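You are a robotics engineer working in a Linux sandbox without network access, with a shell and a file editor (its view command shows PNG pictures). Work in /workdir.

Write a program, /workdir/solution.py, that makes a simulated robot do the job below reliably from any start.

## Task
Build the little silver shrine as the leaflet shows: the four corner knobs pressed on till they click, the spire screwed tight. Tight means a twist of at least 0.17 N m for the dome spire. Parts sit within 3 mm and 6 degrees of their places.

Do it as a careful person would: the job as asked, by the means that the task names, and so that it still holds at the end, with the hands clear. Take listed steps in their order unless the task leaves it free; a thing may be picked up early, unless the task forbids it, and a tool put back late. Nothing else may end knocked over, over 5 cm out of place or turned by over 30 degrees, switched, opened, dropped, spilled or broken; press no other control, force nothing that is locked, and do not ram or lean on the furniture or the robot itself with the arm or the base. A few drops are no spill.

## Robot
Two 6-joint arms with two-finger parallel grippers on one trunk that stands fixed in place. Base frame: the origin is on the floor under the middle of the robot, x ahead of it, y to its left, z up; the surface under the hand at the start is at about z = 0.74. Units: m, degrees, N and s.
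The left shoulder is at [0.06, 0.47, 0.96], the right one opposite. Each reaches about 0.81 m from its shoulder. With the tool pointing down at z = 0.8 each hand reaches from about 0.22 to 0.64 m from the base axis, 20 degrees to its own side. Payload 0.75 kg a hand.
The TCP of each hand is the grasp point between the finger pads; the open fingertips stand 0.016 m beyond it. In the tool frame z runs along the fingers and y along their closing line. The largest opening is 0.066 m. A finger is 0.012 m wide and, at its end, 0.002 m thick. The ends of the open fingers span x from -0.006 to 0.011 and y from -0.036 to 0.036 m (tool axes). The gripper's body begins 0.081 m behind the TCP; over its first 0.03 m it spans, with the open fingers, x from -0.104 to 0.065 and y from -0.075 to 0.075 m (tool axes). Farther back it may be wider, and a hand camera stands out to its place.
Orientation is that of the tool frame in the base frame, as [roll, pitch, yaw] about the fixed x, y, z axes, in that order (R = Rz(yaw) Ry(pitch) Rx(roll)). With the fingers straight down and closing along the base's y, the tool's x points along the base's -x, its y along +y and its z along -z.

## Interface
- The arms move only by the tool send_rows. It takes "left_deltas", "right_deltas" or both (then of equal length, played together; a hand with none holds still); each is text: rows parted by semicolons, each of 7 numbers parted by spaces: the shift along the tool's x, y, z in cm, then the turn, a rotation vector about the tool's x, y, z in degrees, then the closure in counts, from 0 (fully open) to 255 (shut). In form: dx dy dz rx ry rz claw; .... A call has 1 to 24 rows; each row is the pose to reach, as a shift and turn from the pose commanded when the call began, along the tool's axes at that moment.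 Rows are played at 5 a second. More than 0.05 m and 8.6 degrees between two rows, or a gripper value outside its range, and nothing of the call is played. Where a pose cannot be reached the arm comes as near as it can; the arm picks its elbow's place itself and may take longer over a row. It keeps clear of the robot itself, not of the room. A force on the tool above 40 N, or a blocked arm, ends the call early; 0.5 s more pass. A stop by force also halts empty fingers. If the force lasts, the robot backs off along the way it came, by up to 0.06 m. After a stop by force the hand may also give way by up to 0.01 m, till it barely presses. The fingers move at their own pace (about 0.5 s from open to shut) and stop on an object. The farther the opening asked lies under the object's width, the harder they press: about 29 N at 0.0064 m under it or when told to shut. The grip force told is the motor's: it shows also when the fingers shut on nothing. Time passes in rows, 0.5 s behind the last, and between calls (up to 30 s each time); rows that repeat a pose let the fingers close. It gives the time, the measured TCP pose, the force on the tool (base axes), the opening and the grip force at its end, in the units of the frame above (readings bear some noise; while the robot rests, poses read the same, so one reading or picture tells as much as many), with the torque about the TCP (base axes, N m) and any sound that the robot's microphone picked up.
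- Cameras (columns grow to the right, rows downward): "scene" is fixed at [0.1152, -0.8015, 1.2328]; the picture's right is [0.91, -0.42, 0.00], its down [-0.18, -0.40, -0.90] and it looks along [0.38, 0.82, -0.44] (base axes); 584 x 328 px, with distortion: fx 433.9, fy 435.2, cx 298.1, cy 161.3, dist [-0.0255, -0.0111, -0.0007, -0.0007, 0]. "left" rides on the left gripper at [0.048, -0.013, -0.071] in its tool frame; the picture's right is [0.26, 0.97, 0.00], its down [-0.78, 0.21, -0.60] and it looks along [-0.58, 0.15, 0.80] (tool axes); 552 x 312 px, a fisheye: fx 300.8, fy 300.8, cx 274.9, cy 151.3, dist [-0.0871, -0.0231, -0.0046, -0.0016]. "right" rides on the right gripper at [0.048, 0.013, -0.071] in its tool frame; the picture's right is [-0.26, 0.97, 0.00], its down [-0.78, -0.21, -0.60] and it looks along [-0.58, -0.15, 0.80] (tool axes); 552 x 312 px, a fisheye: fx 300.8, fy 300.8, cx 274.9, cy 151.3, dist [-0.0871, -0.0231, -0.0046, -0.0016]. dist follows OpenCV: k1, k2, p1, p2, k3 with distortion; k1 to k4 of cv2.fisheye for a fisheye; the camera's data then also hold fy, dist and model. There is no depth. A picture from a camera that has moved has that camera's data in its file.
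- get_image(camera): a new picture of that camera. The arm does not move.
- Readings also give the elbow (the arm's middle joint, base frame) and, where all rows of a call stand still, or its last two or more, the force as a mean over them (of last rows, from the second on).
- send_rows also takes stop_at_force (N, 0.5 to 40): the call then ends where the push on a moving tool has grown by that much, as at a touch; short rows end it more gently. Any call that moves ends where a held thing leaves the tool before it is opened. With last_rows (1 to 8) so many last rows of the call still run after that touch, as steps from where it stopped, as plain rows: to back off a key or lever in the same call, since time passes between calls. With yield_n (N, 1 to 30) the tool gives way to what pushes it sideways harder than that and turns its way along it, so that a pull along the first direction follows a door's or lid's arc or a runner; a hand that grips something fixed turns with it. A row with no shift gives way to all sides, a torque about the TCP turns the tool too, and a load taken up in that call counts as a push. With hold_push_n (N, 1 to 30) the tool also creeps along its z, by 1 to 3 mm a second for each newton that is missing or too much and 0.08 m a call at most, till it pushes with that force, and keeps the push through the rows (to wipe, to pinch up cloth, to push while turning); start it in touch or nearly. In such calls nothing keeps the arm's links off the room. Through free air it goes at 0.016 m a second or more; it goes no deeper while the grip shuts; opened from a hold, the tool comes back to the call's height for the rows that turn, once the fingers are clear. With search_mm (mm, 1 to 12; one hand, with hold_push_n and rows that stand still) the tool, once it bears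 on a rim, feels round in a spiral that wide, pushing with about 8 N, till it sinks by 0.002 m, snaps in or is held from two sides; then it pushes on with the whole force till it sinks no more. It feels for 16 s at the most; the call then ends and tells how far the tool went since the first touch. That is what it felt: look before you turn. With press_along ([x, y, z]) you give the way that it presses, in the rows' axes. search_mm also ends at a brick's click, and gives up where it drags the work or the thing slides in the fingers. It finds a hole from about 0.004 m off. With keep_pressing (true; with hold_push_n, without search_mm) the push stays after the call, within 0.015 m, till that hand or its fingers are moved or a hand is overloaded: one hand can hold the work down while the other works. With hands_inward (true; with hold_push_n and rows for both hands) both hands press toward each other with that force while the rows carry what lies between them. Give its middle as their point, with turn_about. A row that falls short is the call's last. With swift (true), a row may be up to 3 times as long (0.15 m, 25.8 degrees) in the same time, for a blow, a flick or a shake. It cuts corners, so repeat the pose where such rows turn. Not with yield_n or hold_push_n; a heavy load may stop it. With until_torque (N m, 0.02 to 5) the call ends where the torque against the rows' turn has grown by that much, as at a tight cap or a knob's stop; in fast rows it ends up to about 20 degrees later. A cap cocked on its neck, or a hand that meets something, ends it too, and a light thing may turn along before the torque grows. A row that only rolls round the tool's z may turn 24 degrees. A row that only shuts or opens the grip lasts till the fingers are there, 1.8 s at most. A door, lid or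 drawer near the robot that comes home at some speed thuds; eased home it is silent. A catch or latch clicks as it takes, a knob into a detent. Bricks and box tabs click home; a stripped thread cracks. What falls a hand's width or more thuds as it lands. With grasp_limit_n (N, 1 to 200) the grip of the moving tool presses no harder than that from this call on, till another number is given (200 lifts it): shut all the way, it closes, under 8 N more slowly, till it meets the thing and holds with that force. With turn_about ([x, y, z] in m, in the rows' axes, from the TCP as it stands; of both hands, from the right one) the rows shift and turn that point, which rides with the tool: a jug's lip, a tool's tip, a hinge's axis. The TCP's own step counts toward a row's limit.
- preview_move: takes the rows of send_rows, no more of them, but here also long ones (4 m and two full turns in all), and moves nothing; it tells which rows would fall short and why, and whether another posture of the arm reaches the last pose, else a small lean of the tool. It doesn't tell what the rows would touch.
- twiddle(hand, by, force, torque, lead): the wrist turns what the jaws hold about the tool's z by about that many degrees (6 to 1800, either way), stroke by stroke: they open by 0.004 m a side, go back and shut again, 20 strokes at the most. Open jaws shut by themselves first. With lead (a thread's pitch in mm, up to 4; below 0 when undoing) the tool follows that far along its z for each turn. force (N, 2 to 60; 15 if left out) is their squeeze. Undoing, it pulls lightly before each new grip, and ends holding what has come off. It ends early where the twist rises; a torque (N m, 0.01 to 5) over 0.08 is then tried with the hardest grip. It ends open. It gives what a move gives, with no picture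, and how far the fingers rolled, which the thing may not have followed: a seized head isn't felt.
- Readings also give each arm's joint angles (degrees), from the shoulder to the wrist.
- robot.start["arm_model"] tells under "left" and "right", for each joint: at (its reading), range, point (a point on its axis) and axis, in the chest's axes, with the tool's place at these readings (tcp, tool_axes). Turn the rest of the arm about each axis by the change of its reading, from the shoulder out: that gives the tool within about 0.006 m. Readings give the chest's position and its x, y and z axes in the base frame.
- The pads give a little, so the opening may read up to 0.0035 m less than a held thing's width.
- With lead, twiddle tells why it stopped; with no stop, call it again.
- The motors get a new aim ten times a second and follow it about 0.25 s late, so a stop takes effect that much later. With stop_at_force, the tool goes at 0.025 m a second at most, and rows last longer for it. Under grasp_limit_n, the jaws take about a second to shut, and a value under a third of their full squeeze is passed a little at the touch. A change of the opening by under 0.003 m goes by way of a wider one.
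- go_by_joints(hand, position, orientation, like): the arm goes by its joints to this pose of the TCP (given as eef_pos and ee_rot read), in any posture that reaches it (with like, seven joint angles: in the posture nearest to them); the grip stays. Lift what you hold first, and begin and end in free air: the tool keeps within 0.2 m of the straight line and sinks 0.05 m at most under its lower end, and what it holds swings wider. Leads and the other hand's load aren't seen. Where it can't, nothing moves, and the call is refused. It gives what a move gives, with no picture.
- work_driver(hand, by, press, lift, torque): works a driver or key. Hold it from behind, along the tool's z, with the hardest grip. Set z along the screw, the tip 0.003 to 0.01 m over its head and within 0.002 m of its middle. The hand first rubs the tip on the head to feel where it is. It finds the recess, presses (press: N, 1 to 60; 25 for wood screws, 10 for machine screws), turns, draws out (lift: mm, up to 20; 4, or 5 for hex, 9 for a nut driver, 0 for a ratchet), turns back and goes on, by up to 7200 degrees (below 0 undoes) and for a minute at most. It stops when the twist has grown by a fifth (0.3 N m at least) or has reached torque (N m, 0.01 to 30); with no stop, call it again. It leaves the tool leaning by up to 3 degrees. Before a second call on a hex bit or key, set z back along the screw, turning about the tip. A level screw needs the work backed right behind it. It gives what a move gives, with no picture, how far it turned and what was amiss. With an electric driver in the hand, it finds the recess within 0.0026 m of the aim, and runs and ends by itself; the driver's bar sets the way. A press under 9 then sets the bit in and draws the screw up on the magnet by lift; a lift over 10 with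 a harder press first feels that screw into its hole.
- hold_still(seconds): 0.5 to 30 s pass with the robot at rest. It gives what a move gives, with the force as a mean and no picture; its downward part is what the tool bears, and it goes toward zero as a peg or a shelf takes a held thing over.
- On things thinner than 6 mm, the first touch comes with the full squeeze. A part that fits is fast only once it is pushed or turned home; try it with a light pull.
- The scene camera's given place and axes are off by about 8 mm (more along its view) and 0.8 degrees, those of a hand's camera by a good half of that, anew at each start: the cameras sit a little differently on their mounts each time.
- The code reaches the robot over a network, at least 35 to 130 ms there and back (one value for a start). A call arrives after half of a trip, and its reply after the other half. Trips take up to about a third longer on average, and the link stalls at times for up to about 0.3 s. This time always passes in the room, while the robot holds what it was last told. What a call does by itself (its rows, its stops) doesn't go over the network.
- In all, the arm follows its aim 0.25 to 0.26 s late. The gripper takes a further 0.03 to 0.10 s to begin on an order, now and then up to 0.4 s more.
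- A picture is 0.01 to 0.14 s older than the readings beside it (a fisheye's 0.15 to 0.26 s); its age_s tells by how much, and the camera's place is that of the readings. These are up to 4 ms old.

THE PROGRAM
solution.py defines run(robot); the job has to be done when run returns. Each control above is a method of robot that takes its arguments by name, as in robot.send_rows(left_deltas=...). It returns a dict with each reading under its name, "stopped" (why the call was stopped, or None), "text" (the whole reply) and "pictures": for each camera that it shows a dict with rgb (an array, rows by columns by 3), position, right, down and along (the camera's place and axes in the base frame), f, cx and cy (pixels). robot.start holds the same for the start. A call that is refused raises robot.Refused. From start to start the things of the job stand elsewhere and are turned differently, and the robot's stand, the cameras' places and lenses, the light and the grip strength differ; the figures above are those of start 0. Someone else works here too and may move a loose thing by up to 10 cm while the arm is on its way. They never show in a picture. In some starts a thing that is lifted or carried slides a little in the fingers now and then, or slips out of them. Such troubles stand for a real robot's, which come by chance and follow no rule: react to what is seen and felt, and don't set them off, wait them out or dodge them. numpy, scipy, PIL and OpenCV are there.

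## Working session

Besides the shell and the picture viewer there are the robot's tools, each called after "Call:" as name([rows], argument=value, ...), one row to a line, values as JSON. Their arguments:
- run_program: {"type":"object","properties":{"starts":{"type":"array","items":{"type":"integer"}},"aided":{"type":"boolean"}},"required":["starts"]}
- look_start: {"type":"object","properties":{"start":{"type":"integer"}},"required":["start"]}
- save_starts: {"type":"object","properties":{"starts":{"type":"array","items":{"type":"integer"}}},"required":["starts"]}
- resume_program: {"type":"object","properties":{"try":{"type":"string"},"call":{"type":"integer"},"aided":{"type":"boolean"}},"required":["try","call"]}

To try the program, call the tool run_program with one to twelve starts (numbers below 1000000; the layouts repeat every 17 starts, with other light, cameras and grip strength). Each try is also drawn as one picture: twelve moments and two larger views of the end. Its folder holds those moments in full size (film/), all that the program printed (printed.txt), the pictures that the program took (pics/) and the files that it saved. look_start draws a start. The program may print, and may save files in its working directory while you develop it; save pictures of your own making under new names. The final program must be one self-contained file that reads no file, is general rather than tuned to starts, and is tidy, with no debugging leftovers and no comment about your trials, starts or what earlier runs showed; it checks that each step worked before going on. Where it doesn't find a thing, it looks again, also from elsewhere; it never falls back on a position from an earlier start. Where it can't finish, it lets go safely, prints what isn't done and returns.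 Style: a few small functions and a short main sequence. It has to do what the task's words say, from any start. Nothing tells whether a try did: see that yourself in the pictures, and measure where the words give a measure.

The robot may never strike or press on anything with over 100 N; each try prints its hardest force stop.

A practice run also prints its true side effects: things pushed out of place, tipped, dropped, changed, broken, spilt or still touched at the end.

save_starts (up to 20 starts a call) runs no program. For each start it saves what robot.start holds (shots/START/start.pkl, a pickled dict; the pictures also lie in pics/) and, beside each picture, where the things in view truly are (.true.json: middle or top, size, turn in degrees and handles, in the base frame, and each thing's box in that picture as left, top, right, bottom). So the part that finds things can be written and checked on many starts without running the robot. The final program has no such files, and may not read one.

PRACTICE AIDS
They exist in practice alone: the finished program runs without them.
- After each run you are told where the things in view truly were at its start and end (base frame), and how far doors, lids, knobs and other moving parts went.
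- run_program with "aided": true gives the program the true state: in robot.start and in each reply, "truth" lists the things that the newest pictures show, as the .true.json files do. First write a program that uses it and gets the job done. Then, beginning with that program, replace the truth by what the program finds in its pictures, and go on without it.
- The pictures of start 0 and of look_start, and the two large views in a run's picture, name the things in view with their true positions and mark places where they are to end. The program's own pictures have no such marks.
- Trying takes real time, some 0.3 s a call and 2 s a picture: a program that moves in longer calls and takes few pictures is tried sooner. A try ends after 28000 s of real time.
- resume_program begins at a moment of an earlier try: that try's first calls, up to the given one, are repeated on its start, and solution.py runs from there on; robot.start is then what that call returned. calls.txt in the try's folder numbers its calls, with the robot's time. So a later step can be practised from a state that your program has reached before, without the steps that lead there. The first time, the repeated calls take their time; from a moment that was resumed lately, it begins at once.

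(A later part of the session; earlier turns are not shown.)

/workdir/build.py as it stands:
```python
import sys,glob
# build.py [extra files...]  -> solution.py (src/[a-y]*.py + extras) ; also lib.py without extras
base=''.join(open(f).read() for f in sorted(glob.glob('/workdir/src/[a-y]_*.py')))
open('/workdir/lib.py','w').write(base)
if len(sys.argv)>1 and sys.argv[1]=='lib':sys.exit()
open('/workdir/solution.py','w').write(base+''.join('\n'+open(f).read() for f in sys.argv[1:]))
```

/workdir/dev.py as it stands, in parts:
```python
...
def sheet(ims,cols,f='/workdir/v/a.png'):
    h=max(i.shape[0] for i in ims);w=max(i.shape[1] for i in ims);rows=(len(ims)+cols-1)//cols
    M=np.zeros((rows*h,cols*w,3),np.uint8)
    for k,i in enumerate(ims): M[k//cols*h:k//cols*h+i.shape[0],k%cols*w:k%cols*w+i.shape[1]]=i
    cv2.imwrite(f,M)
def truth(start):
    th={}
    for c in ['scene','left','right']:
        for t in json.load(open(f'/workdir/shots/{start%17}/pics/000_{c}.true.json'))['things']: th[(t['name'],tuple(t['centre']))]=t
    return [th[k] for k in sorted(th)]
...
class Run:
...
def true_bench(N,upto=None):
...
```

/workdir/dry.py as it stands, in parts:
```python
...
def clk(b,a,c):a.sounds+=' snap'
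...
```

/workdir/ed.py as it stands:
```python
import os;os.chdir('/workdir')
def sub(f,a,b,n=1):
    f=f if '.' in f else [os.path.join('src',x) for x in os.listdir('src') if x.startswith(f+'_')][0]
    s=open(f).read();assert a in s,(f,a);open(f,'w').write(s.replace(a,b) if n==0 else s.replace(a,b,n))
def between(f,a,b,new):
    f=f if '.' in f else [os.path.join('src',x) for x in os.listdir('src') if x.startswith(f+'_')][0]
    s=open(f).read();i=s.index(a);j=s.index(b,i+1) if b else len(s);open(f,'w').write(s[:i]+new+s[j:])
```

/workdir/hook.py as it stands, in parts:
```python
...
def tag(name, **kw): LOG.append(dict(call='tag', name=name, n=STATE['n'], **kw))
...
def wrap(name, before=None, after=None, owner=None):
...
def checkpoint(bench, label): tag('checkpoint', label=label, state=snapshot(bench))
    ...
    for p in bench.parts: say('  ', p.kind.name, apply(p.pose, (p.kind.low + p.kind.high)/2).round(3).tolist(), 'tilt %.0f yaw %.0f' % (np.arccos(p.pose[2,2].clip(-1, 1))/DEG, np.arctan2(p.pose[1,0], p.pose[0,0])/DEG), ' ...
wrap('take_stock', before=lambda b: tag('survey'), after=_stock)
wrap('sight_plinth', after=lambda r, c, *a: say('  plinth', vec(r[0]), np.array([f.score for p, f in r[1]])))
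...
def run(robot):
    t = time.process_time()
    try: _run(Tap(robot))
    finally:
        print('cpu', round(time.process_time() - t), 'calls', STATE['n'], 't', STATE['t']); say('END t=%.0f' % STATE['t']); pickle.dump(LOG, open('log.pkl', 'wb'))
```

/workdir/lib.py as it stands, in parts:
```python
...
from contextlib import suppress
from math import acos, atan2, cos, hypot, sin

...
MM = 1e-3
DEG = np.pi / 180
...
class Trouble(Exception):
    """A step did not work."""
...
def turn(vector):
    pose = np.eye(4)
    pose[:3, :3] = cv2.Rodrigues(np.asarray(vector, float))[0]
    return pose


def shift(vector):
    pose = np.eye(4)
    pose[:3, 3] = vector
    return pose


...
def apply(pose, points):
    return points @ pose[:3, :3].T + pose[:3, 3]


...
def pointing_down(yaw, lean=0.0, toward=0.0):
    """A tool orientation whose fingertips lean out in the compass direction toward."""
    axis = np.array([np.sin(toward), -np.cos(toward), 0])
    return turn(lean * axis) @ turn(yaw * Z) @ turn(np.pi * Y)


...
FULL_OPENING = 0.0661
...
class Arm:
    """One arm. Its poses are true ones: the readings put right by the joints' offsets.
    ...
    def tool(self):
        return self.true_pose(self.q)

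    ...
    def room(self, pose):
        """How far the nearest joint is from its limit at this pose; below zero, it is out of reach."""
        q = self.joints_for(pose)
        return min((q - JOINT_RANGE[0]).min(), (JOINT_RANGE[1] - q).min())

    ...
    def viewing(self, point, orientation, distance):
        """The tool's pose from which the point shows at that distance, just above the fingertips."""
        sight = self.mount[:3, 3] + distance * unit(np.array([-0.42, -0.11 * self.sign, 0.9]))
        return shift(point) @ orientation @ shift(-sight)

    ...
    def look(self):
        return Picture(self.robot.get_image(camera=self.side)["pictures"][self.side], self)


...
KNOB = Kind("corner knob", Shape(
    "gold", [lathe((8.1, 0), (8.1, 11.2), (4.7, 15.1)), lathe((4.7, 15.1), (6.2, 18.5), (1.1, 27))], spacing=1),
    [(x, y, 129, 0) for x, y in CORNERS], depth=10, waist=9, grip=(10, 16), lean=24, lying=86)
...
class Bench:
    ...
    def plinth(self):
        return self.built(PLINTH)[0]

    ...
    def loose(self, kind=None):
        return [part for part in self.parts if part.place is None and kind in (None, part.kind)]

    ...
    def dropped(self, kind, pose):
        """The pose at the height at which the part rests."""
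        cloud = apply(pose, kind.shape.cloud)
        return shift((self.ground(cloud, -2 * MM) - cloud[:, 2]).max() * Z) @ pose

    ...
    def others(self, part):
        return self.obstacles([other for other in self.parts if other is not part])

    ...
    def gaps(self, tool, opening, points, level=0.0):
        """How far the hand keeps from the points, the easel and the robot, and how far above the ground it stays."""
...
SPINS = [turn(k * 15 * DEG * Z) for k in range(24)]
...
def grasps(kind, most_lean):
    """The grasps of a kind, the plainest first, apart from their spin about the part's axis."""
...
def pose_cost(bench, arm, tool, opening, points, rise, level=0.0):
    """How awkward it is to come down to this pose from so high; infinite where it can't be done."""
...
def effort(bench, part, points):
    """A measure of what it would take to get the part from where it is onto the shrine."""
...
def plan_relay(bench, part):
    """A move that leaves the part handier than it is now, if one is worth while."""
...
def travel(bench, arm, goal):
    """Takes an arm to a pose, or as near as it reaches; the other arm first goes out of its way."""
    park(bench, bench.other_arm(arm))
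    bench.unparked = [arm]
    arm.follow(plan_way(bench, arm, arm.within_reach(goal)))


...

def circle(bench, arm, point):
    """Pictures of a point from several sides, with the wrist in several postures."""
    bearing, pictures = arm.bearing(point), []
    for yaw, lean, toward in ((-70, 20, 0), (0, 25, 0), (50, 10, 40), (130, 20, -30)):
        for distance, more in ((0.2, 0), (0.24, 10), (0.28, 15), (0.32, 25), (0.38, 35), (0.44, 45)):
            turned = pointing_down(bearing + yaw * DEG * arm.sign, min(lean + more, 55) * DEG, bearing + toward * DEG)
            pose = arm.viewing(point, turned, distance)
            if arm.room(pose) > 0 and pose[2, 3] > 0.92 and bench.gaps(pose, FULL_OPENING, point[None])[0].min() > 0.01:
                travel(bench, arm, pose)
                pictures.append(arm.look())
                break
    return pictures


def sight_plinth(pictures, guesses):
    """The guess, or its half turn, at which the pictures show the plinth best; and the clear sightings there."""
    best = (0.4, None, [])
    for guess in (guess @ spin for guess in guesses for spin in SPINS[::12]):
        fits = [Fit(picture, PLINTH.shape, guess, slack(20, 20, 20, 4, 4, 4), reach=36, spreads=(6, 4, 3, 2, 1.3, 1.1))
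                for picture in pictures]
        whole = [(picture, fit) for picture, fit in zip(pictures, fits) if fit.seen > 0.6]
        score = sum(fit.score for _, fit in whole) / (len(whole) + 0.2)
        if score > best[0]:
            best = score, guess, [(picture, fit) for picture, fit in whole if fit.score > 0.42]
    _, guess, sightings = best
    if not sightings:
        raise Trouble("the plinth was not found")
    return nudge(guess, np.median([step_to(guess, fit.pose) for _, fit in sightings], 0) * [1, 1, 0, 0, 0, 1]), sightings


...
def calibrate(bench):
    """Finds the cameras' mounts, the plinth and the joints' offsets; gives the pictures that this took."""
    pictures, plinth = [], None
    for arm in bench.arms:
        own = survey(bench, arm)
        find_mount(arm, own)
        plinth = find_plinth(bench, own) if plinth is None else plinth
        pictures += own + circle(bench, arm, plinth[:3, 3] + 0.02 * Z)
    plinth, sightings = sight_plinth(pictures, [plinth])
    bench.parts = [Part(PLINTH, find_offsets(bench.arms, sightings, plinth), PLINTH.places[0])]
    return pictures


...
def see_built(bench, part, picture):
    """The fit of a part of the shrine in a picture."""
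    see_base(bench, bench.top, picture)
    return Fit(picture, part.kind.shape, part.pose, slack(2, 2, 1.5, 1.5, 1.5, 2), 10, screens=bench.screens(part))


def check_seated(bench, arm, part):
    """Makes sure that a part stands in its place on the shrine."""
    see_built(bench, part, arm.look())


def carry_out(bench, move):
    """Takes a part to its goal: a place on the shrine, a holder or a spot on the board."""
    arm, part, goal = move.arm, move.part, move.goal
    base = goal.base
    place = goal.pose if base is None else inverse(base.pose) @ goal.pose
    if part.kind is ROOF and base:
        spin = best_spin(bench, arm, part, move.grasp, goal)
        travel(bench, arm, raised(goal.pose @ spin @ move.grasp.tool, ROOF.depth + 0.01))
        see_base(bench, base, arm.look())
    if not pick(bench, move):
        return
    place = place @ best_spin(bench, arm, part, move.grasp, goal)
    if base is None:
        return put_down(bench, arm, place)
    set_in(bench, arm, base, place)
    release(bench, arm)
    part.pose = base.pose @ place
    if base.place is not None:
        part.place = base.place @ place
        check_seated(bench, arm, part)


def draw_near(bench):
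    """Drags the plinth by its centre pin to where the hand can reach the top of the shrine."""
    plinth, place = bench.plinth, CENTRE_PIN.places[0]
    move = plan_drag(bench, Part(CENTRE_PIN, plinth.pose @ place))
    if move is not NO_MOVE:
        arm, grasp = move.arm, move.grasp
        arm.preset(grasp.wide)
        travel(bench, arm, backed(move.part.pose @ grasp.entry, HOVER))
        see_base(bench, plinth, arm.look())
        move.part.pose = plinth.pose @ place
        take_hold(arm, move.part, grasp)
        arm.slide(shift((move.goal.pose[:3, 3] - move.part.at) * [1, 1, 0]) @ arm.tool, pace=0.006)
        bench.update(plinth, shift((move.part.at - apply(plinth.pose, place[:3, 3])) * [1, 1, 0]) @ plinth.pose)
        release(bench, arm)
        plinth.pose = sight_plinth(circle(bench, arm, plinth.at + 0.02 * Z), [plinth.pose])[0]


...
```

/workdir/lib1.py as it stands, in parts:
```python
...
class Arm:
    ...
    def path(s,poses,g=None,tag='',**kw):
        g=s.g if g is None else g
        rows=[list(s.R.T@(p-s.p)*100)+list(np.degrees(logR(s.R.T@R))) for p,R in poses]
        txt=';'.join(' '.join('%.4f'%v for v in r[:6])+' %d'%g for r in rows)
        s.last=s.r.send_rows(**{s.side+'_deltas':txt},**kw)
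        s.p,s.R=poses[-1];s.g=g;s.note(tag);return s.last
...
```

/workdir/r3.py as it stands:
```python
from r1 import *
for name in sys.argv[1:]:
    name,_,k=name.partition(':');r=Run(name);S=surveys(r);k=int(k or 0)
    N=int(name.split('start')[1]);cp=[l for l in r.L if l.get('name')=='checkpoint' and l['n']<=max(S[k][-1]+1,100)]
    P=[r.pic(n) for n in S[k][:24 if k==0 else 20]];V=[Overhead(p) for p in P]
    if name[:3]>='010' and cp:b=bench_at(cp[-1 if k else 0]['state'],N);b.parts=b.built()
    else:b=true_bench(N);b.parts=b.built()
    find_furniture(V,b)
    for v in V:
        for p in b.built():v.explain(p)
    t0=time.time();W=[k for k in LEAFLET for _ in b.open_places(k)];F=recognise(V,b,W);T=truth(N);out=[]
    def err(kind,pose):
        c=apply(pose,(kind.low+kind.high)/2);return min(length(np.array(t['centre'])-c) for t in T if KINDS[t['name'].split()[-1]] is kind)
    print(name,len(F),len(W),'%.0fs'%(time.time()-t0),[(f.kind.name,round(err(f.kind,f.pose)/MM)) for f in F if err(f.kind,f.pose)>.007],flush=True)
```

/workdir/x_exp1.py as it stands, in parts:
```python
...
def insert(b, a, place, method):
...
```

```bash
cd /workdir; python3 - <<'E'
from dev import *
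r=Run('011_start6')
for l in r.L:
    if 56<=l['n']<=63 and l['call']!='tag':print(l['n'],l['call'],l['reply'].get('right_gripper_width'),l['reply'].get('right_eef_pos'),l['reply'].get('right_grasp_force'))
E
cat st1.py; cat dry.py; cat dry_all.sh
```

```text
56 get_image None None None
57 send_rows 0.0213 [0.536, -0.1275, 0.8199] 0.1
58 send_rows 0.0213 [0.5393, -0.1261, 0.8018] 0.0
59 send_rows 0.0213 [0.5385, -0.1267, 0.7985] 0.0
60 send_rows 0.0213 [0.5368, -0.1279, 0.7946] 0.1
61 send_rows 0.0077 [0.5368, -0.1276, 0.7946] 22.2
62 send_rows 0.0198 [0.5372, -0.1277, 0.7946] 0.0
63 send_rows 0.0198 [0.5305, -0.129, 0.8402] 0.0
import sys,re,glob,numpy as np
rows={}
for f in sorted(glob.glob('runs/%s_*/dev.txt'%sys.argv[1])):
    kind=None;seq=[]
    for l in open(f):
        m=re.search(r'== (?:\w+ )?(\w+) (right|left) (onto|down)',l)
        if m:kind=m.group(1)
        m=re.match(r'\[(\d+)\]\s+(start|line_up|dip|stir|slide|lean) \[([^\]]*)\] \[([^\]]*)\]',l)
        if m:
            if m.group(2)=='start':seq=[]
            seq.append((m.group(2),np.array(m.group(3).split(),float),np.array(m.group(4).split(),float)))
        m=re.match(r'\[(\d+)\]\s+sink (\w+)',l)
        if m:
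            d=[s for s in seq if s[0]=='dip'][0];ns=sum(s[0]=='stir' for s in seq)
            rows.setdefault(kind,[]).append('%s/%s dip(%.1f %.1f %.1f) st%d end(%.1f %.1f %.1f)%s'%(f.split('start')[1][:-8],m.group(1),*d[1],ns,*seq[-1][1],'' if m.group(2)=='True' else ' FAIL'))
for k,v in rows.items():
    print(k)
    for i in range(0,len(v),3):print('  '+' | '.join(v[i:i+3]))
# kinematic dry run of the planner with true places: no physics, no vision
import sys,pickle,numpy as np,os,time
N=int(sys.argv[1]);os.makedirs('/tmp/d%d'%N,exist_ok=True);os.chdir('/tmp/d%d'%N)
sys.path.insert(0,'/workdir');import solution as S
from dev import truth
class R:
    class Refused(Exception):pass
    def __init__(s,n):
        s.start=pickle.load(open(f'/workdir/shots/{n}/start.pkl','rb'));s.r={k:v for k,v in s.start.items() if k not in('pictures',)};s.P={};s.t=0
        s.A={h:S.Arm(s,h) for h in('left','right')};s.P={h:a.forward(a.q) for h,a in s.A.items()};s.Q={h:a.q for h,a in s.A.items()};s.heard=None
    def settle(s,h):
        a=s.A[h];aim=a.backward(s.P[h]);sag,fr=a.bands(s.Q[h]);s.Q[h]=np.clip(s.Q[h],aim+sag-fr,aim+sag+fr)
    def out(s):
        for h in s.P:
            P=s.A[h].forward(s.Q[h]);s.r[h+'_eef_pos']=P[:3,3].tolist();s.r[h+'_ee_rot']=S.Rotation.from_matrix(P[:3,:3]).as_euler('xyz',degrees=True).tolist()
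        s.t+=.7;h,s.heard=s.heard,None;return dict(s.r,text='',stopped=None,time_s=s.t,heard=h)
    def go_by_joints(s,hand,position,orientation):
        P=S.shift(position);P[:3,:3]=S.Rotation.from_euler('xyz',orientation,degrees=True).as_matrix();s.P[hand]=P;s.settle(hand);return s.out()
    def send_rows(s,**kw):
        for h in s.P:
            if h+'_deltas' in kw:
                rows=np.array([r.split() for r in kw[h+'_deltas'].split(';')],float);assert len(rows)<=24;P0=prev=s.P[h];s.t+=.2*len(rows)
                for r in rows:
                    P=P0@S.shift(r[:3]/100)@S.turn(r[3:6]*S.DEG);e=S.step_to(prev,P);assert S.length(e[:3])<.05 and S.length(e[3:])<(24 if S.length(e[:3])<1e-5 else 8.6)*S.DEG,e;prev=P
                    if s.A[h].room(P)<-.08:print('LIMIT',S.STATE['n'],h,s.A[h].backward(P)/S.DEG)
                    s.P[h]=P;s.settle(h)
                s.r[h+'_gripper_width']=.0661*(1-r[6]/255) if r[6]<255 else W[0]-.001
        o=s.out()
        if 'until_torque' in kw:o['stopped']='twist'
        return o
    def get_image(s,camera):return dict(pictures={},text='')
W=[0]
class F:
    def __init__(s,p,shape,guess,*a,**k):s.pose,s.score,s.seen=guess,.9,1
S.Fit=F;S.Arm.look=lambda a:None;S.see_loose=lambda *a:None;_p=S.take_hold
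def pk(a,part,g):W[0]=part.kind.width;return _p(a,part,g)
S.take_hold=pk
def clk(b,a,c):a.sounds+=' snap'
S.click=clk
def stock(b):
    if b.parts:raise SystemExit('second stock')
    for t in truth(N):
        k=S.KINDS[t['name'].split()[-1]]
        P=S.shift(t['centre'])@S.turn(t['yaw']*S.DEG*S.Z)@S.turn(t['tilt']*S.DEG*S.Y)@S.shift(-t['size'][2]/2*S.Z)
        if k is S.PLINTH:P=P@S.shift([0,.009,0])
        b.parts.append(S.Part(k,P,np.eye(4) if k is S.PLINTH else None))
    c=np.mean([p.at[:2] for p in b.loose(S.PILLAR)],0)+[.055,.17];b.board=np.array([c-[.16,.32],c+[.16,.32]]);b.easel=np.array([0,max(c[0]+.185,max(p.at[0] for p in b.parts)+.03)])
    b.holders=[S.Part(p.kind.holder,p.pose) for p in b.parts if p.kind.holder]
    b.surveys=0
    for a in b.arms:S.survey(b,a);S.circle(b,a,b.plinth.at+.02*S.Z)
S.take_stock=stock;S.sight_plinth=lambda p,g:(g[0],[])
r=R(N);S.run(r)
export OMP_NUM_THREADS=1
seq 0 16 | xargs -P2 -I{} sh -c 'python3 dry.py {} > /tmp/dry{}.out 2>&1'
for n in $(seq 0 16); do echo "--- $n $(tr '\n' ' ' < /tmp/dry$n.out | cut -c1-400)"; grep -E "down|holder|!!" /tmp/d$n/dev.txt | grep -E "==|!!" | cut -c1-150; done
```

```bash
cd /workdir; python3 - <<'E'
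from ed import *
between('k','def check_seated(','def carry_out','''def check_seated(bench, arm, part):
    """Makes sure that a part stands in its place on the shrine, from other sides too if need be."""
    for picture in chain([arm.look()], circle(bench, arm, part.middle)):
        fit = see_built(bench, part, picture)
        if fit.score > 0.4 and fit.seen > 0.2:
            return
    bench.parts.remove(part)
    raise Trouble(f"the {part.kind.name} is not in its place")


''')
between('j','def circle(','def sight_plinth','''def circle(bench, arm, point):
    """Pictures of a point from several sides, with the wrist in several postures."""
    bearing, points = arm.bearing(point), np.vstack([point, bench.others(None)])
    for yaw, lean, toward in ((-70, 20, 0), (0, 25, 0), (50, 10, 40), (130, 20, -30)):
        for distance, more in ((0.2, 0), (0.24, 10), (0.28, 15), (0.32, 25), (0.38, 35), (0.44, 45)):
            turned = pointing_down(bearing + yaw * DEG * arm.sign, min(lean + more, 55) * DEG, bearing + toward * DEG)
            pose = arm.viewing(point, turned, distance)
            if arm.room(pose) > 0 and pose[2, 3] > 0.92 and bench.gaps(pose, FULL_OPENING, points)[0].min() > 0.01:
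                travel(bench, arm, pose)
                yield arm.look()
                break


''')
sub('j','pictures += own + circle(bench, arm, plinth[:3, 3] + 0.02 * Z)','pictures += [*own, *circle(bench, arm, plinth[:3, 3] + 0.02 * Z)]')
sub('k','sight_plinth(circle(bench, arm, plinth.at + 0.02 * Z), [plinth.pose])','sight_plinth([*circle(bench, arm, plinth.middle)], [plinth.pose])')
sub('a','from math import','from itertools import chain\nfrom math import')
sub('dry.py',"def clk(b,a,c):a.sounds+=' snap'","def clk(a,c):a.sounds+=' snap';return True")
sub('dry.py',"S.circle(b,a,b.plinth.at+.02*S.Z)","list(S.circle(b,a,b.plinth.at+.02*S.Z))")
E
python3 build.py hook.py; time bash dry_all.sh
```

```text
--- 0 The shrine is built. cpu 54 calls 386 t 779.6000000000025 
[195] == roof left down from [577.  77. 752.] to [350.  -5. 752.] cost 5.1 skew 0 lean 24/24 t=409 cpu 8
--- 1 The shrine is built. cpu 52 calls 401 t 802.3000000000027 
[322] == spire left down from [352. 171. 753.] to [313.   8. 766.] cost 1120.7 skew 0 lean 90/8 t=643 cpu 8
[340] == spire right down from [311.  11. 766.] to [313. -92. 752.] cost 19.5 skew 0 lean 43/55 t=681 cpu 10
--- 2 Trouble: the arched panel would not go in cpu 4 calls 110 t 232.79999999999964 second stock 
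[82] !! in set_in Trouble('the arched panel would not go in')
[108] !! in set_in Trouble('the arched panel would not go in')
--- 3 Trouble: the arched panel would not go in cpu 6 calls 110 t 230.79999999999959 second stock 
[82] !! in set_in Trouble('the arched panel would not go in')
[108] !! in set_in Trouble('the arched panel would not go in')
--- 4 Trouble: the arched panel would not go in cpu 3 calls 94 t 201.99999999999974 second stock 
[82] !! in set_in Trouble('the arched panel would not go in')
--- 5 Trouble: no corner knob was found within reach cpu 51 calls 298 t 613.1999999999997 second stock 
[196] == roof left down from [341. 195. 750.] to [410.  -5. 752.] cost 1.5 skew 0 lean 8/4 t=408 cpu 8
[296] !! in next_move Trouble('no corner knob was found within reach')
--- 6 Trouble: the side railing would not go in cpu 9 calls 171 t 368.4999999999984 second stock 
[142] !! in set_in Trouble('the side railing would not go in')
[169] !! in set_in Trouble('the side railing would not go in')
[169] !! in best_spin Trouble('there is no room to set the side railing down')
--- 7 Trouble: no corner knob was found within reach cpu 44 calls 295 t 598.8999999999995 second stock 
[193] == roof left down from [392. 149. 750.] to [400. -25. 752.] cost 3.1 skew 0 lean 16/20 t=396 cpu 7
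[293] !! in next_move Trouble('no corner knob was found within reach')
--- 8 Trouble: the pillar would not go in cpu 8 calls 161 t 341.49999999999875 second stock 
[148] !! in set_in Trouble('the pillar would not go in')
--- 9 Trouble: the lotus seat would not go in cpu 9 calls 72 t 182.59999999999988 second stock 
[63] !! in set_in Trouble('the lotus seat would not go in')
--- 10 The shrine is built. cpu 36 calls 364 t 721.400000000002 
--- 11 The shrine is built. cpu 56 calls 402 t 802.2000000000036 
[195] == roof left down from [532.  79. 752.] to [310.  25. 752.] cost 2.2 skew 0 lean 16/16 t=405 cpu 6
[314] == dome left down from [279. 200. 740.] to [309.   4. 752.] cost 4.2 skew 0 lean 0/0 t=639 cpu 14
--- 12 Trouble: the arched panel would not go in cpu 4 calls 112 t 247.59999999999954 second stock 
[84] !! in set_in Trouble('the arched panel would not go in')
[110] !! in set_in Trouble('the arched panel would not go in')
--- 13 LIMIT 2 left [-58.49  49.71  24.71   0.08 104.22 -58.37] LIMIT 2 left [-58.49  48.66  26.41   0.08 103.41 -58.37] LIMIT 2 left [-58.49  47.61  28.11   0.08 102.6  -58.37] Trouble: the pillar would not go in cpu 10 calls 159 t 339.29999999999865 second stock 
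[146] !! in set_in Trouble('the pillar would not go in')
--- 14 Trouble: the arched panel would not go in cpu 4 calls 110 t 228.5999999999997 second stock 
[82] !! in set_in Trouble('the arched panel would not go in')
[108] !! in set_in Trouble('the arched panel would not go in')
--- 15 Trouble: the side railing would not go in cpu 7 calls 146 t 318.39999999999867 second stock 
[118] !! in set_in Trouble('the side railing would not go in')
[144] !! in set_in Trouble('the side railing would not go in')
--- 16 The shrine is built. cpu 42 calls 385 t 763.1000000000028 
[323] == spire left down from [291. 111. 740.] to [333. -12. 752.] cost 3.2 skew 0 lean 0/0 t=642 cpu 6
real	3m55.819s
user	7m2.478s
sys	0m2.186s
```

```bash
cd /workdir; grep -A22 "== arched panel" /tmp/d4/dev.txt | cut -c1-150 | head -50;  grep -A16 "== lotus" /tmp/d9/dev.txt | cut -c1-150 | head -50
```

```text
[48] == arched panel right onto plinth from [ 515. -340.  752.] to [ 501. -143.  777.] cost 1.7 skew 0 lean 0/0 t=123 cpu 0
[55]   shut 2.6 [ 0.05  0.04 -0.01 -0.17  0.62 -0.  ] [ 0.1  0.8 -0.5]
[57]   lifted [-0.62 -0.15 24.01 -0.17  0.62 -0.  ]
[57]   held at [ 2.51  0.   10.  ] open 2.6
[58]   held at [ 2.51  0.   10.  ] open 2.6
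[59]   held at [ 2.51  0.   10.  ] open 2.6
[59]     start [-0.03  0.03 22.  ] [ 0.01  0.01 -0.  ] [ 0.1  0.8 -0.5]
[60]     line_up [ 2.83  2.16 25.22] [ 0.38 -0.5  -0.  ] [ 0.1  0.8 -0.5]
[61]     dip [-1.07 -0.75  9.07] [-0.62  0.85 -0.  ] [ 0.1  0.8 -0.5]
[64]     feel_down [-1.07 -0.75  1.  ] [-0.62  0.85 -0.  ] [ 0.1  0.8 -0.5]
[65]     lean [-3.23 -2.37 -6.62] [-1.11  1.5  -0.  ] [ 0.1  0.8 -0.5]
[65]   sink False
[66]     slide [-0.07 -0.   38.  ] [-0.    0.02 -0.  ] [ 0.1  0.8 -0.5]
[66]   held at [ 2.51  0.   10.  ] open 2.6
[67]     slide [-0.02  0.03 22.  ] [ 0.01  0.01 -0.  ] [ 0.1  0.8 -0.5]
[67]   held at [ 2.51  0.   10.  ] open 2.6
[67]     start [-0.02  0.03 22.  ] [ 0.01  0.01 -0.  ] [ 0.1  0.8 -0.5]
[68]     line_up [ 2.83  2.17 25.22] [ 0.38 -0.5  -0.  ] [ 0.1  0.8 -0.5]
[69]     dip [-1.07 -0.75  9.06] [-0.62  0.85 -0.  ] [ 0.1  0.8 -0.5]
[72]     feel_down [-1.07 -0.75  1.  ] [-0.62  0.85 -0.  ] [ 0.1  0.8 -0.5]
[73]     lean [-3.23 -2.36 -6.62] [-1.11  1.5  -0.  ] [ 0.1  0.8 -0.5]
[73]   sink False
[74]     slide [-0.08 -0.   38.  ] [-0.    0.02 -0.  ] [ 0.1  0.8 -0.5]
[29] == lotus seat right onto plinth from [378. 123. 752.] to [441. -92. 776.] cost 8.7 skew 0 lean 31/31 t=92 cpu 1
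[38]   shut 40.5 [ 0.01  0.01  0.02 -0.29  0.16  0.  ] [-0.8 -1.3  0.4]
[40]   heave [ 0.05  0.73 18.34 -1.64  0.94  0.12] [-0.8 -1.3  0.4] open 40.5
[40]   lifted [ 0.01  0.67 18.34 -1.93  1.1   0.12]
[40]   held at [ 2.47  0.   10.03] open 40.5
[42]   held at [ 2.47  0.   10.03] open 40.5
[43]   held at [ 2.47  0.   10.03] open 40.5
[43]     start [ 0.  -0.  18.3] [-0. -0.  0.] [-0.8 -1.3  0.4]
[44]     line_up [ 2.12  3.11 21.38] [ 0.51 -0.35  0.  ] [-0.8 -1.3  0.4]
[45]     dip [-0.78 -1.16  5.38] [-0.92  0.63  0.  ] [-0.8 -1.3  0.4]
[47]     feel_down [-0.72 -1.07  1.08] [-0.91  0.62  0.  ] [-0.8 -1.3  0.4]
[48]     lean [-3.39 -2.87 -6.56] [-1.33  1.37 -0.25] [-0.8 -1.3  0.4]
[48]   sink False
[49]     slide [-0.04 -0.14 34.31] [-0.04  0.01  0.  ] [-0.8 -1.3  0.4]
[49]   held at [ 2.47  0.   10.03] open 40.5
[50]     slide [ 0.  -0.  18.3] [-0. -0.  0.] [-0.8 -1.3  0.4]
[50]   held at [ 2.47  0.   10.03] open 40.5
```

```bash
cd /workdir; python3 - <<'E'
from ed import *
sub('dry.py',"S.click=clk","S.click=clk;_l=S.Arm.lean;S.Arm.lean=lambda a,f,*r,**k:_l(a,0,*r,**k)")
E
time bash dry_all.sh
```

```text
--- 0 The shrine is built. cpu 36 calls 387 t 784.3000000000028 
[195] == roof left down from [577.  77. 752.] to [350.  -5. 752.] cost 5.1 skew 0 lean 24/24 t=411 cpu 5
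--- 1 The shrine is built. cpu 49 calls 403 t 808.1000000000028 
[322] == spire left down from [352. 171. 753.] to [313.   8. 766.] cost 1120.7 skew 0 lean 90/8 t=643 cpu 9
[340] == spire right down from [312.  10. 766.] to [313. -32. 752.] cost 19.6 skew 0 lean 48/50 t=682 cpu 11
--- 2 The shrine is built. cpu 56 calls 403 t 815.7000000000032 
[294] == dome left down from [320. 182. 750.] to [349.  -6. 752.] cost 5.6 skew 0 lean 8/20 t=603 cpu 9
[340] == spire left down from [459. 206. 754.] to [333. -22. 752.] cost 24.5 skew 0 lean 48/53 t=687 cpu 13
--- 3 The shrine is built. cpu 61 calls 419 t 850.7000000000037 
[111] == spire right down from [486. -31. 752.] to [ 373. -442.  752.] cost 7.4 skew 0 lean 16/16 t=249 cpu 8
[209] == roof left down from [566.  75. 752.] to [350.  -5. 752.] cost 4.5 skew 0 lean 24/24 t=436 cpu 5
[330] == dome left down from [294.  83. 751.] to [349.  -6. 752.] cost 5.7 skew 0 lean 8/21 t=683 cpu 10
--- 4 Trouble: no corner knob was found within reach cpu 61 calls 258 t 524.9999999999982 second stock 
[256] !! in next_move Trouble('no corner knob was found within reach')
--- 5 Trouble: no corner knob was found within reach cpu 61 calls 298 t 613.7999999999996 second stock 
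[196] == roof left down from [341. 195. 750.] to [410.  -5. 752.] cost 1.5 skew 0 lean 8/4 t=410 cpu 10
[296] !! in next_move Trouble('no corner knob was found within reach')
--- 6 The shrine is built. cpu 47 calls 408 t 836.4000000000038 
[211] == roof left down from [575.  85. 752.] to [400. -35. 752.] cost 5.7 skew 0 lean 24/24 t=444 cpu 7
--- 7 Trouble: no corner knob was found within reach cpu 55 calls 293 t 596.6999999999994 second stock 
[192] == roof left down from [392. 149. 750.] to [400. -25. 752.] cost 3.1 skew 0 lean 16/20 t=396 cpu 8
[291] !! in next_move Trouble('no corner knob was found within reach')
--- 8 The shrine is built. cpu 40 calls 387 t 784.3000000000026 
[325] == spire left down from [572.  63. 752.] to [313.  -2. 752.] cost 10.1 skew 0 lean 24/24 t=658 cpu 5
--- 9 The shrine is built. cpu 50 calls 388 t 782.400000000003 
[113] == roof left down from [475.  85. 752.] to [370.  55. 752.] cost 2.6 skew 0 lean 8/8 t=262 cpu 7
--- 10 The shrine is built. cpu 39 calls 364 t 722.6000000000022 
--- 11 The shrine is built. cpu 48 calls 403 t 803.9000000000036 
[195] == roof left down from [532.  79. 752.] to [310.  25. 752.] cost 2.2 skew 0 lean 16/16 t=405 cpu 6
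[314] == dome left down from [279. 200. 740.] to [309.   4. 752.] cost 4.2 skew 0 lean 0/0 t=639 cpu 11
--- 12 The shrine is built. cpu 33 calls 385 t 777.7000000000025 
[295] == dome left down from [439. 208. 740.] to [349.   4. 752.] cost 5.8 skew 0 lean 8/8 t=602 cpu 7
--- 13 LIMIT 2 left [-58.49  49.71  24.71   0.08 104.22 -58.37] LIMIT 2 left [-58.49  48.66  26.41   0.08 103.41 -58.37] LIMIT 2 left [-58.49  47.61  28.11   0.08 102.6  -58.37] The shrine is built. cpu 40 calls 398 t 794.8000000000031 
[192] == roof left down from [475.  85. 752.] to [300.   5. 752.] cost 0.5 skew 0 lean 8/8 t=402 cpu 6
[309] == dome left down from [352. 194. 747.] to [319.  -6. 752.] cost 5.8 skew 0 lean 0/16 t=626 cpu 8
--- 14 Trouble: no corner knob was found within reach cpu 36 calls 275 t 549.0999999999987 second stock 
[273] !! in next_move Trouble('no corner knob was found within reach')
--- 15 The shrine is built. cpu 45 calls 400 t 802.6000000000032 
[337] == spire left down from [418. 141. 740.] to [373. -12. 752.] cost 4.0 skew 0 lean 8/8 t=676 cpu 7
--- 16 The shrine is built. cpu 47 calls 385 t 763.3000000000027 
[323] == spire left down from [291. 111. 740.] to [333. -12. 752.] cost 3.2 skew 0 lean 0/0 t=641 cpu 7
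real	7m6.395s
user	13m50.011s
sys	0m2.287s
```

```bash
cd /workdir; cat > l1.py <<'E'
from dev import *
import sys
for N in range(17):
    b=true_bench(N)
    for t in truth(N):
        if t['tilt']>3 : print(N,t['name'],t['centre'],'yaw',t['yaw'],'tilt',t['tilt'],'board',b.board.ravel()*1000,'R %.2f L %.2f'%tuple(a.distance(np.array(t['centre'])) for a in b.arms))
E
python3 l1.py; python3 - <<'E'
import sys;sys.path.insert(0,'/workdir')
from dev import *
ims=[]
for N in (4,5,7,14):
    for c in ('right','scene'):
        im=cv2.imread(f'/workdir/shots/{N}/pics/000_{c}.png');ims.append(im)
sheet(ims,2)
E
```

```text
1 dome spire [0.328, 0.165, 0.75] yaw -167.0 tilt 98 board [ 255. -520.  575.  120.] R 0.69 L 0.41
2 dome spire [0.439, 0.221, 0.75] yaw 144.0 tilt 99 board [ 305. -470.  625.  170.] R 0.79 L 0.45
2 fluted dome [0.328, 0.182, 0.767] yaw 1.0 tilt 25 board [ 305. -470.  625.  170.] R 0.70 L 0.39
3 fluted dome [0.295, 0.092, 0.768] yaw 85.0 tilt 29 board [ 305. -470.  625.  170.] R 0.61 L 0.45
4 corner knob [0.364, -0.539, 0.748] yaw -180.0 tilt 86 board [ 255. -520.  575.  120.] R 0.31 L 1.05
5 corner knob [0.592, -0.349, 0.748] yaw 110.0 tilt 86 board [ 255. -470.  575.  170.] R 0.55 L 0.98
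5 lotus seat [0.582, -0.179, 0.759] yaw 178.0 tilt 35 board [ 255. -470.  575.  170.] R 0.60 L 0.83
5 shrine roof [0.344, 0.192, 0.784] yaw -52.0 tilt 7 board [ 255. -470.  575.  170.] R 0.72 L 0.40
7 corner knob [0.285, -0.411, 0.748] yaw -93.0 tilt 86 board [ 305. -520.  625.  120.] R 0.23 L 0.91
7 shrine roof [0.395, 0.147, 0.784] yaw -41.0 tilt 6 board [ 305. -520.  625.  120.] R 0.70 L 0.47
13 fluted dome [0.347, 0.195, 0.765] yaw 174.0 tilt 16 board [ 255. -470.  575.  170.] R 0.72 L 0.40
14 corner knob [0.652, -0.344, 0.747] yaw -4.0 tilt 104 board [ 305. -520.  625.  120.] R 0.61 L 1.01
14 dome spire [0.452, 0.191, 0.75] yaw 33.0 tilt 98 board [ 305. -520.  625.  120.] R 0.77 L 0.48
16 lotus seat [0.298, -0.344, 0.759] yaw 2.0 tilt 37 board [ 305. -520.  625.  120.] R 0.27 L 0.85
```

View /workdir/v/a.png

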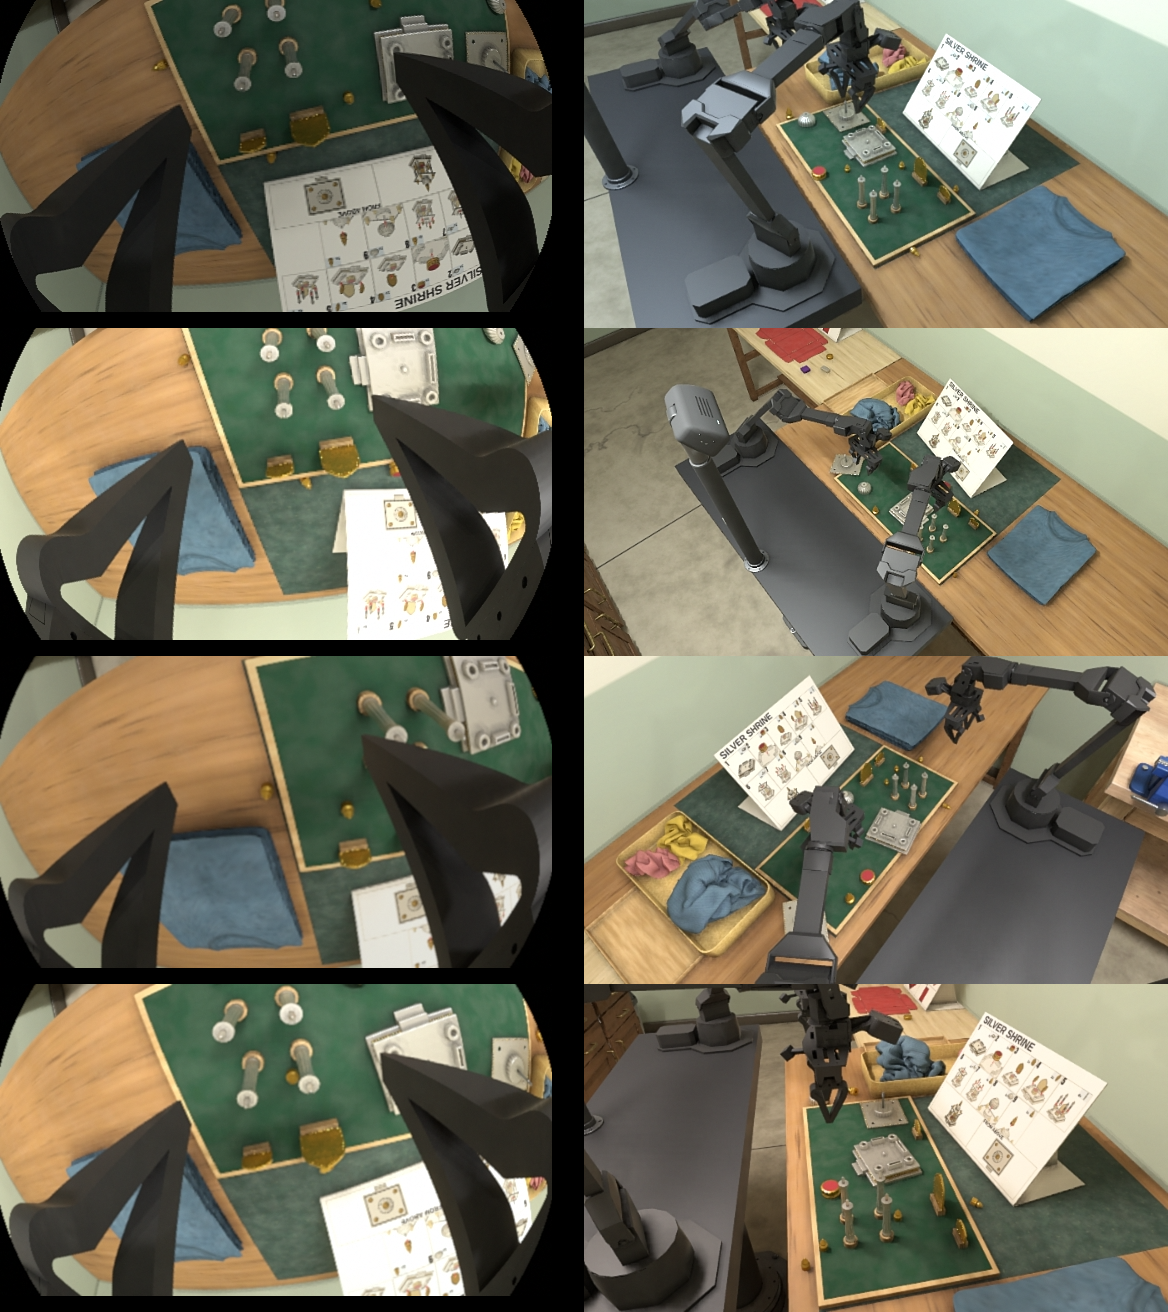

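```bash
cd /workdir; cat > l2.py <<'E'
from dev import *
import sys
for N,yaw0 in ((4,-90),(5,0),(7,180),(14,0)):
  for dy in (-40,0,40,180):
    b=true_bench(N,KNOB);k=[p for p in b.loose(KNOB) if p.pose[2,2]<.5][0];c=apply(k.pose,.0135*Z)
    for p,pl in zip([p for p in b.loose(KNOB) if p is not k],KNOB.places):p.place=pl;p.pose=b.plinth.pose@pl
    k.pose=b.dropped(KNOB,shift(c)@turn((yaw0+dy)*DEG*Z)@turn(86*DEG*Y)@shift(-.0135*Z));pts=b.others(k);arm=b.builder
    best=[]
    for g in grasps(KNOB,np.pi):
        cs=[g.cost+pose_cost(b,arm,k.pose@S@g.entry,g.wide,pts,.025) for S in SPINS]
        if min(cs)<np.inf:best.append((round(min(cs),1),round(np.arccos(-g.tool[2,2])/DEG),g.pads[2]/MM))
    t0=time.time();m=plan_relay(b,k)
    print(N,yaw0+dy,(k.at/MM).round(),'effort %.0f'%effort(b,k,pts),sorted(best)[:3],None if m is None else (round(m.cost),(m.goal.pose[:3,3]/MM).round(),m.goal.pose[2,2].round(1)),'%.0fs'%(time.time()-t0),flush=True)
E
python3 l2.py
```

```text
4 -130 [ 373. -529.  748.] effort 1400 [] None 14s
4 -90 [ 364. -526.  748.] effort 1090 [(np.float64(13.2), 37, np.float64(13.5)), (np.float64(13.7), 43, np.float64(13.5)), (np.float64(14.4), 37, np.float64(13.5))] (21, array([ 308., -107.,  752.]), np.float64(1.0)) 17s
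4 -50 [ 355. -529.  748.] effort 1400 [] None 16s
4 90 [ 364. -552.  748.] effort 1114 [(np.float64(19.6), 54, np.float64(13.5)), (np.float64(19.6), 62, np.float64(13.5)), (np.float64(19.7), 43, np.float64(13.5))] (28, array([ 308., -107.,  752.]), np.float64(1.0)) 18s
5 -40 [ 582. -340.  748.] effort 1575 [] None 17s
5 0 [ 579. -349.  748.] effort 1565 [(np.float64(40.2), 90, np.float64(10.0)), (np.float64(40.6), 90, np.float64(13.5))] (1113, array([ 318., -447.,  760.]), np.float64(0.1)) 15s
5 40 [ 582. -358.  748.] effort 1568 [] None 14s
5 180 [ 605. -349.  748.] effort 1151 [(np.float64(19.9), 62, np.float64(13.5)), (np.float64(20.5), 62, np.float64(10.0)), (np.float64(21.0), 54, np.float64(13.5))] (32, array([ 318., -447.,  752.]), np.float64(1.0)) 18s
7 140 [ 295. -420.  748.] effort 1400 [] None 13s
7 180 [ 298. -411.  748.] effort 1400 [(np.float64(29.4), 76, np.float64(13.5)), (np.float64(35.0), 90, np.float64(10.0)), (np.float64(35.4), 90, np.float64(13.5))] (1096, array([368., -67., 760.]), np.float64(0.1)) 13s
7 220 [ 295. -402.  748.] effort 1400 [] None 13s
7 360 [ 272. -411.  748.] effort 1157 [(np.float64(18.4), 54, np.float64(13.5)), (np.float64(18.9), 54, np.float64(10.0)), (np.float64(19.1), 62, np.float64(13.5))] (30, array([408., -67., 752.]), np.float64(1.0)) 19s
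14 -40 [ 642. -335.  748.] effort 1694 [] None 15s
14 0 [ 639. -344.  748.] effort 1684 [] None 15s
14 40 [ 642. -353.  748.] effort 1687 [] None 17s
14 180 [ 665. -344.  748.] effort 1737 [(np.float64(25.2), 48, np.float64(13.5))] (34, array([ 328., -457.,  752.]), np.float64(1.0)) 21s
```

```bash
cd /workdir; python3 - <<'E'
from ed import *
sub('hook.py',"wrap('take_stock', before=lambda b: tag('survey'), after=_stock)","""class Enough(Exception): pass
def _before_stock(b):
    STATE['stocks'] = STATE.get('stocks', 0) + 1; checkpoint(b, 'stock')
    if STATE['stocks'] > MOST_STOCKS: raise Enough()
    tag('survey')
MOST_STOCKS = 3
wrap('take_stock', before=_before_stock, after=_stock)""")
sub('hook.py',"    finally:\n        print('cpu'","    except Enough: print('dev stop')\n    finally:\n        print('cpu'")
E
python3 build.py hook.py; python3 -c "import solution"
```

```text
(no output)
```

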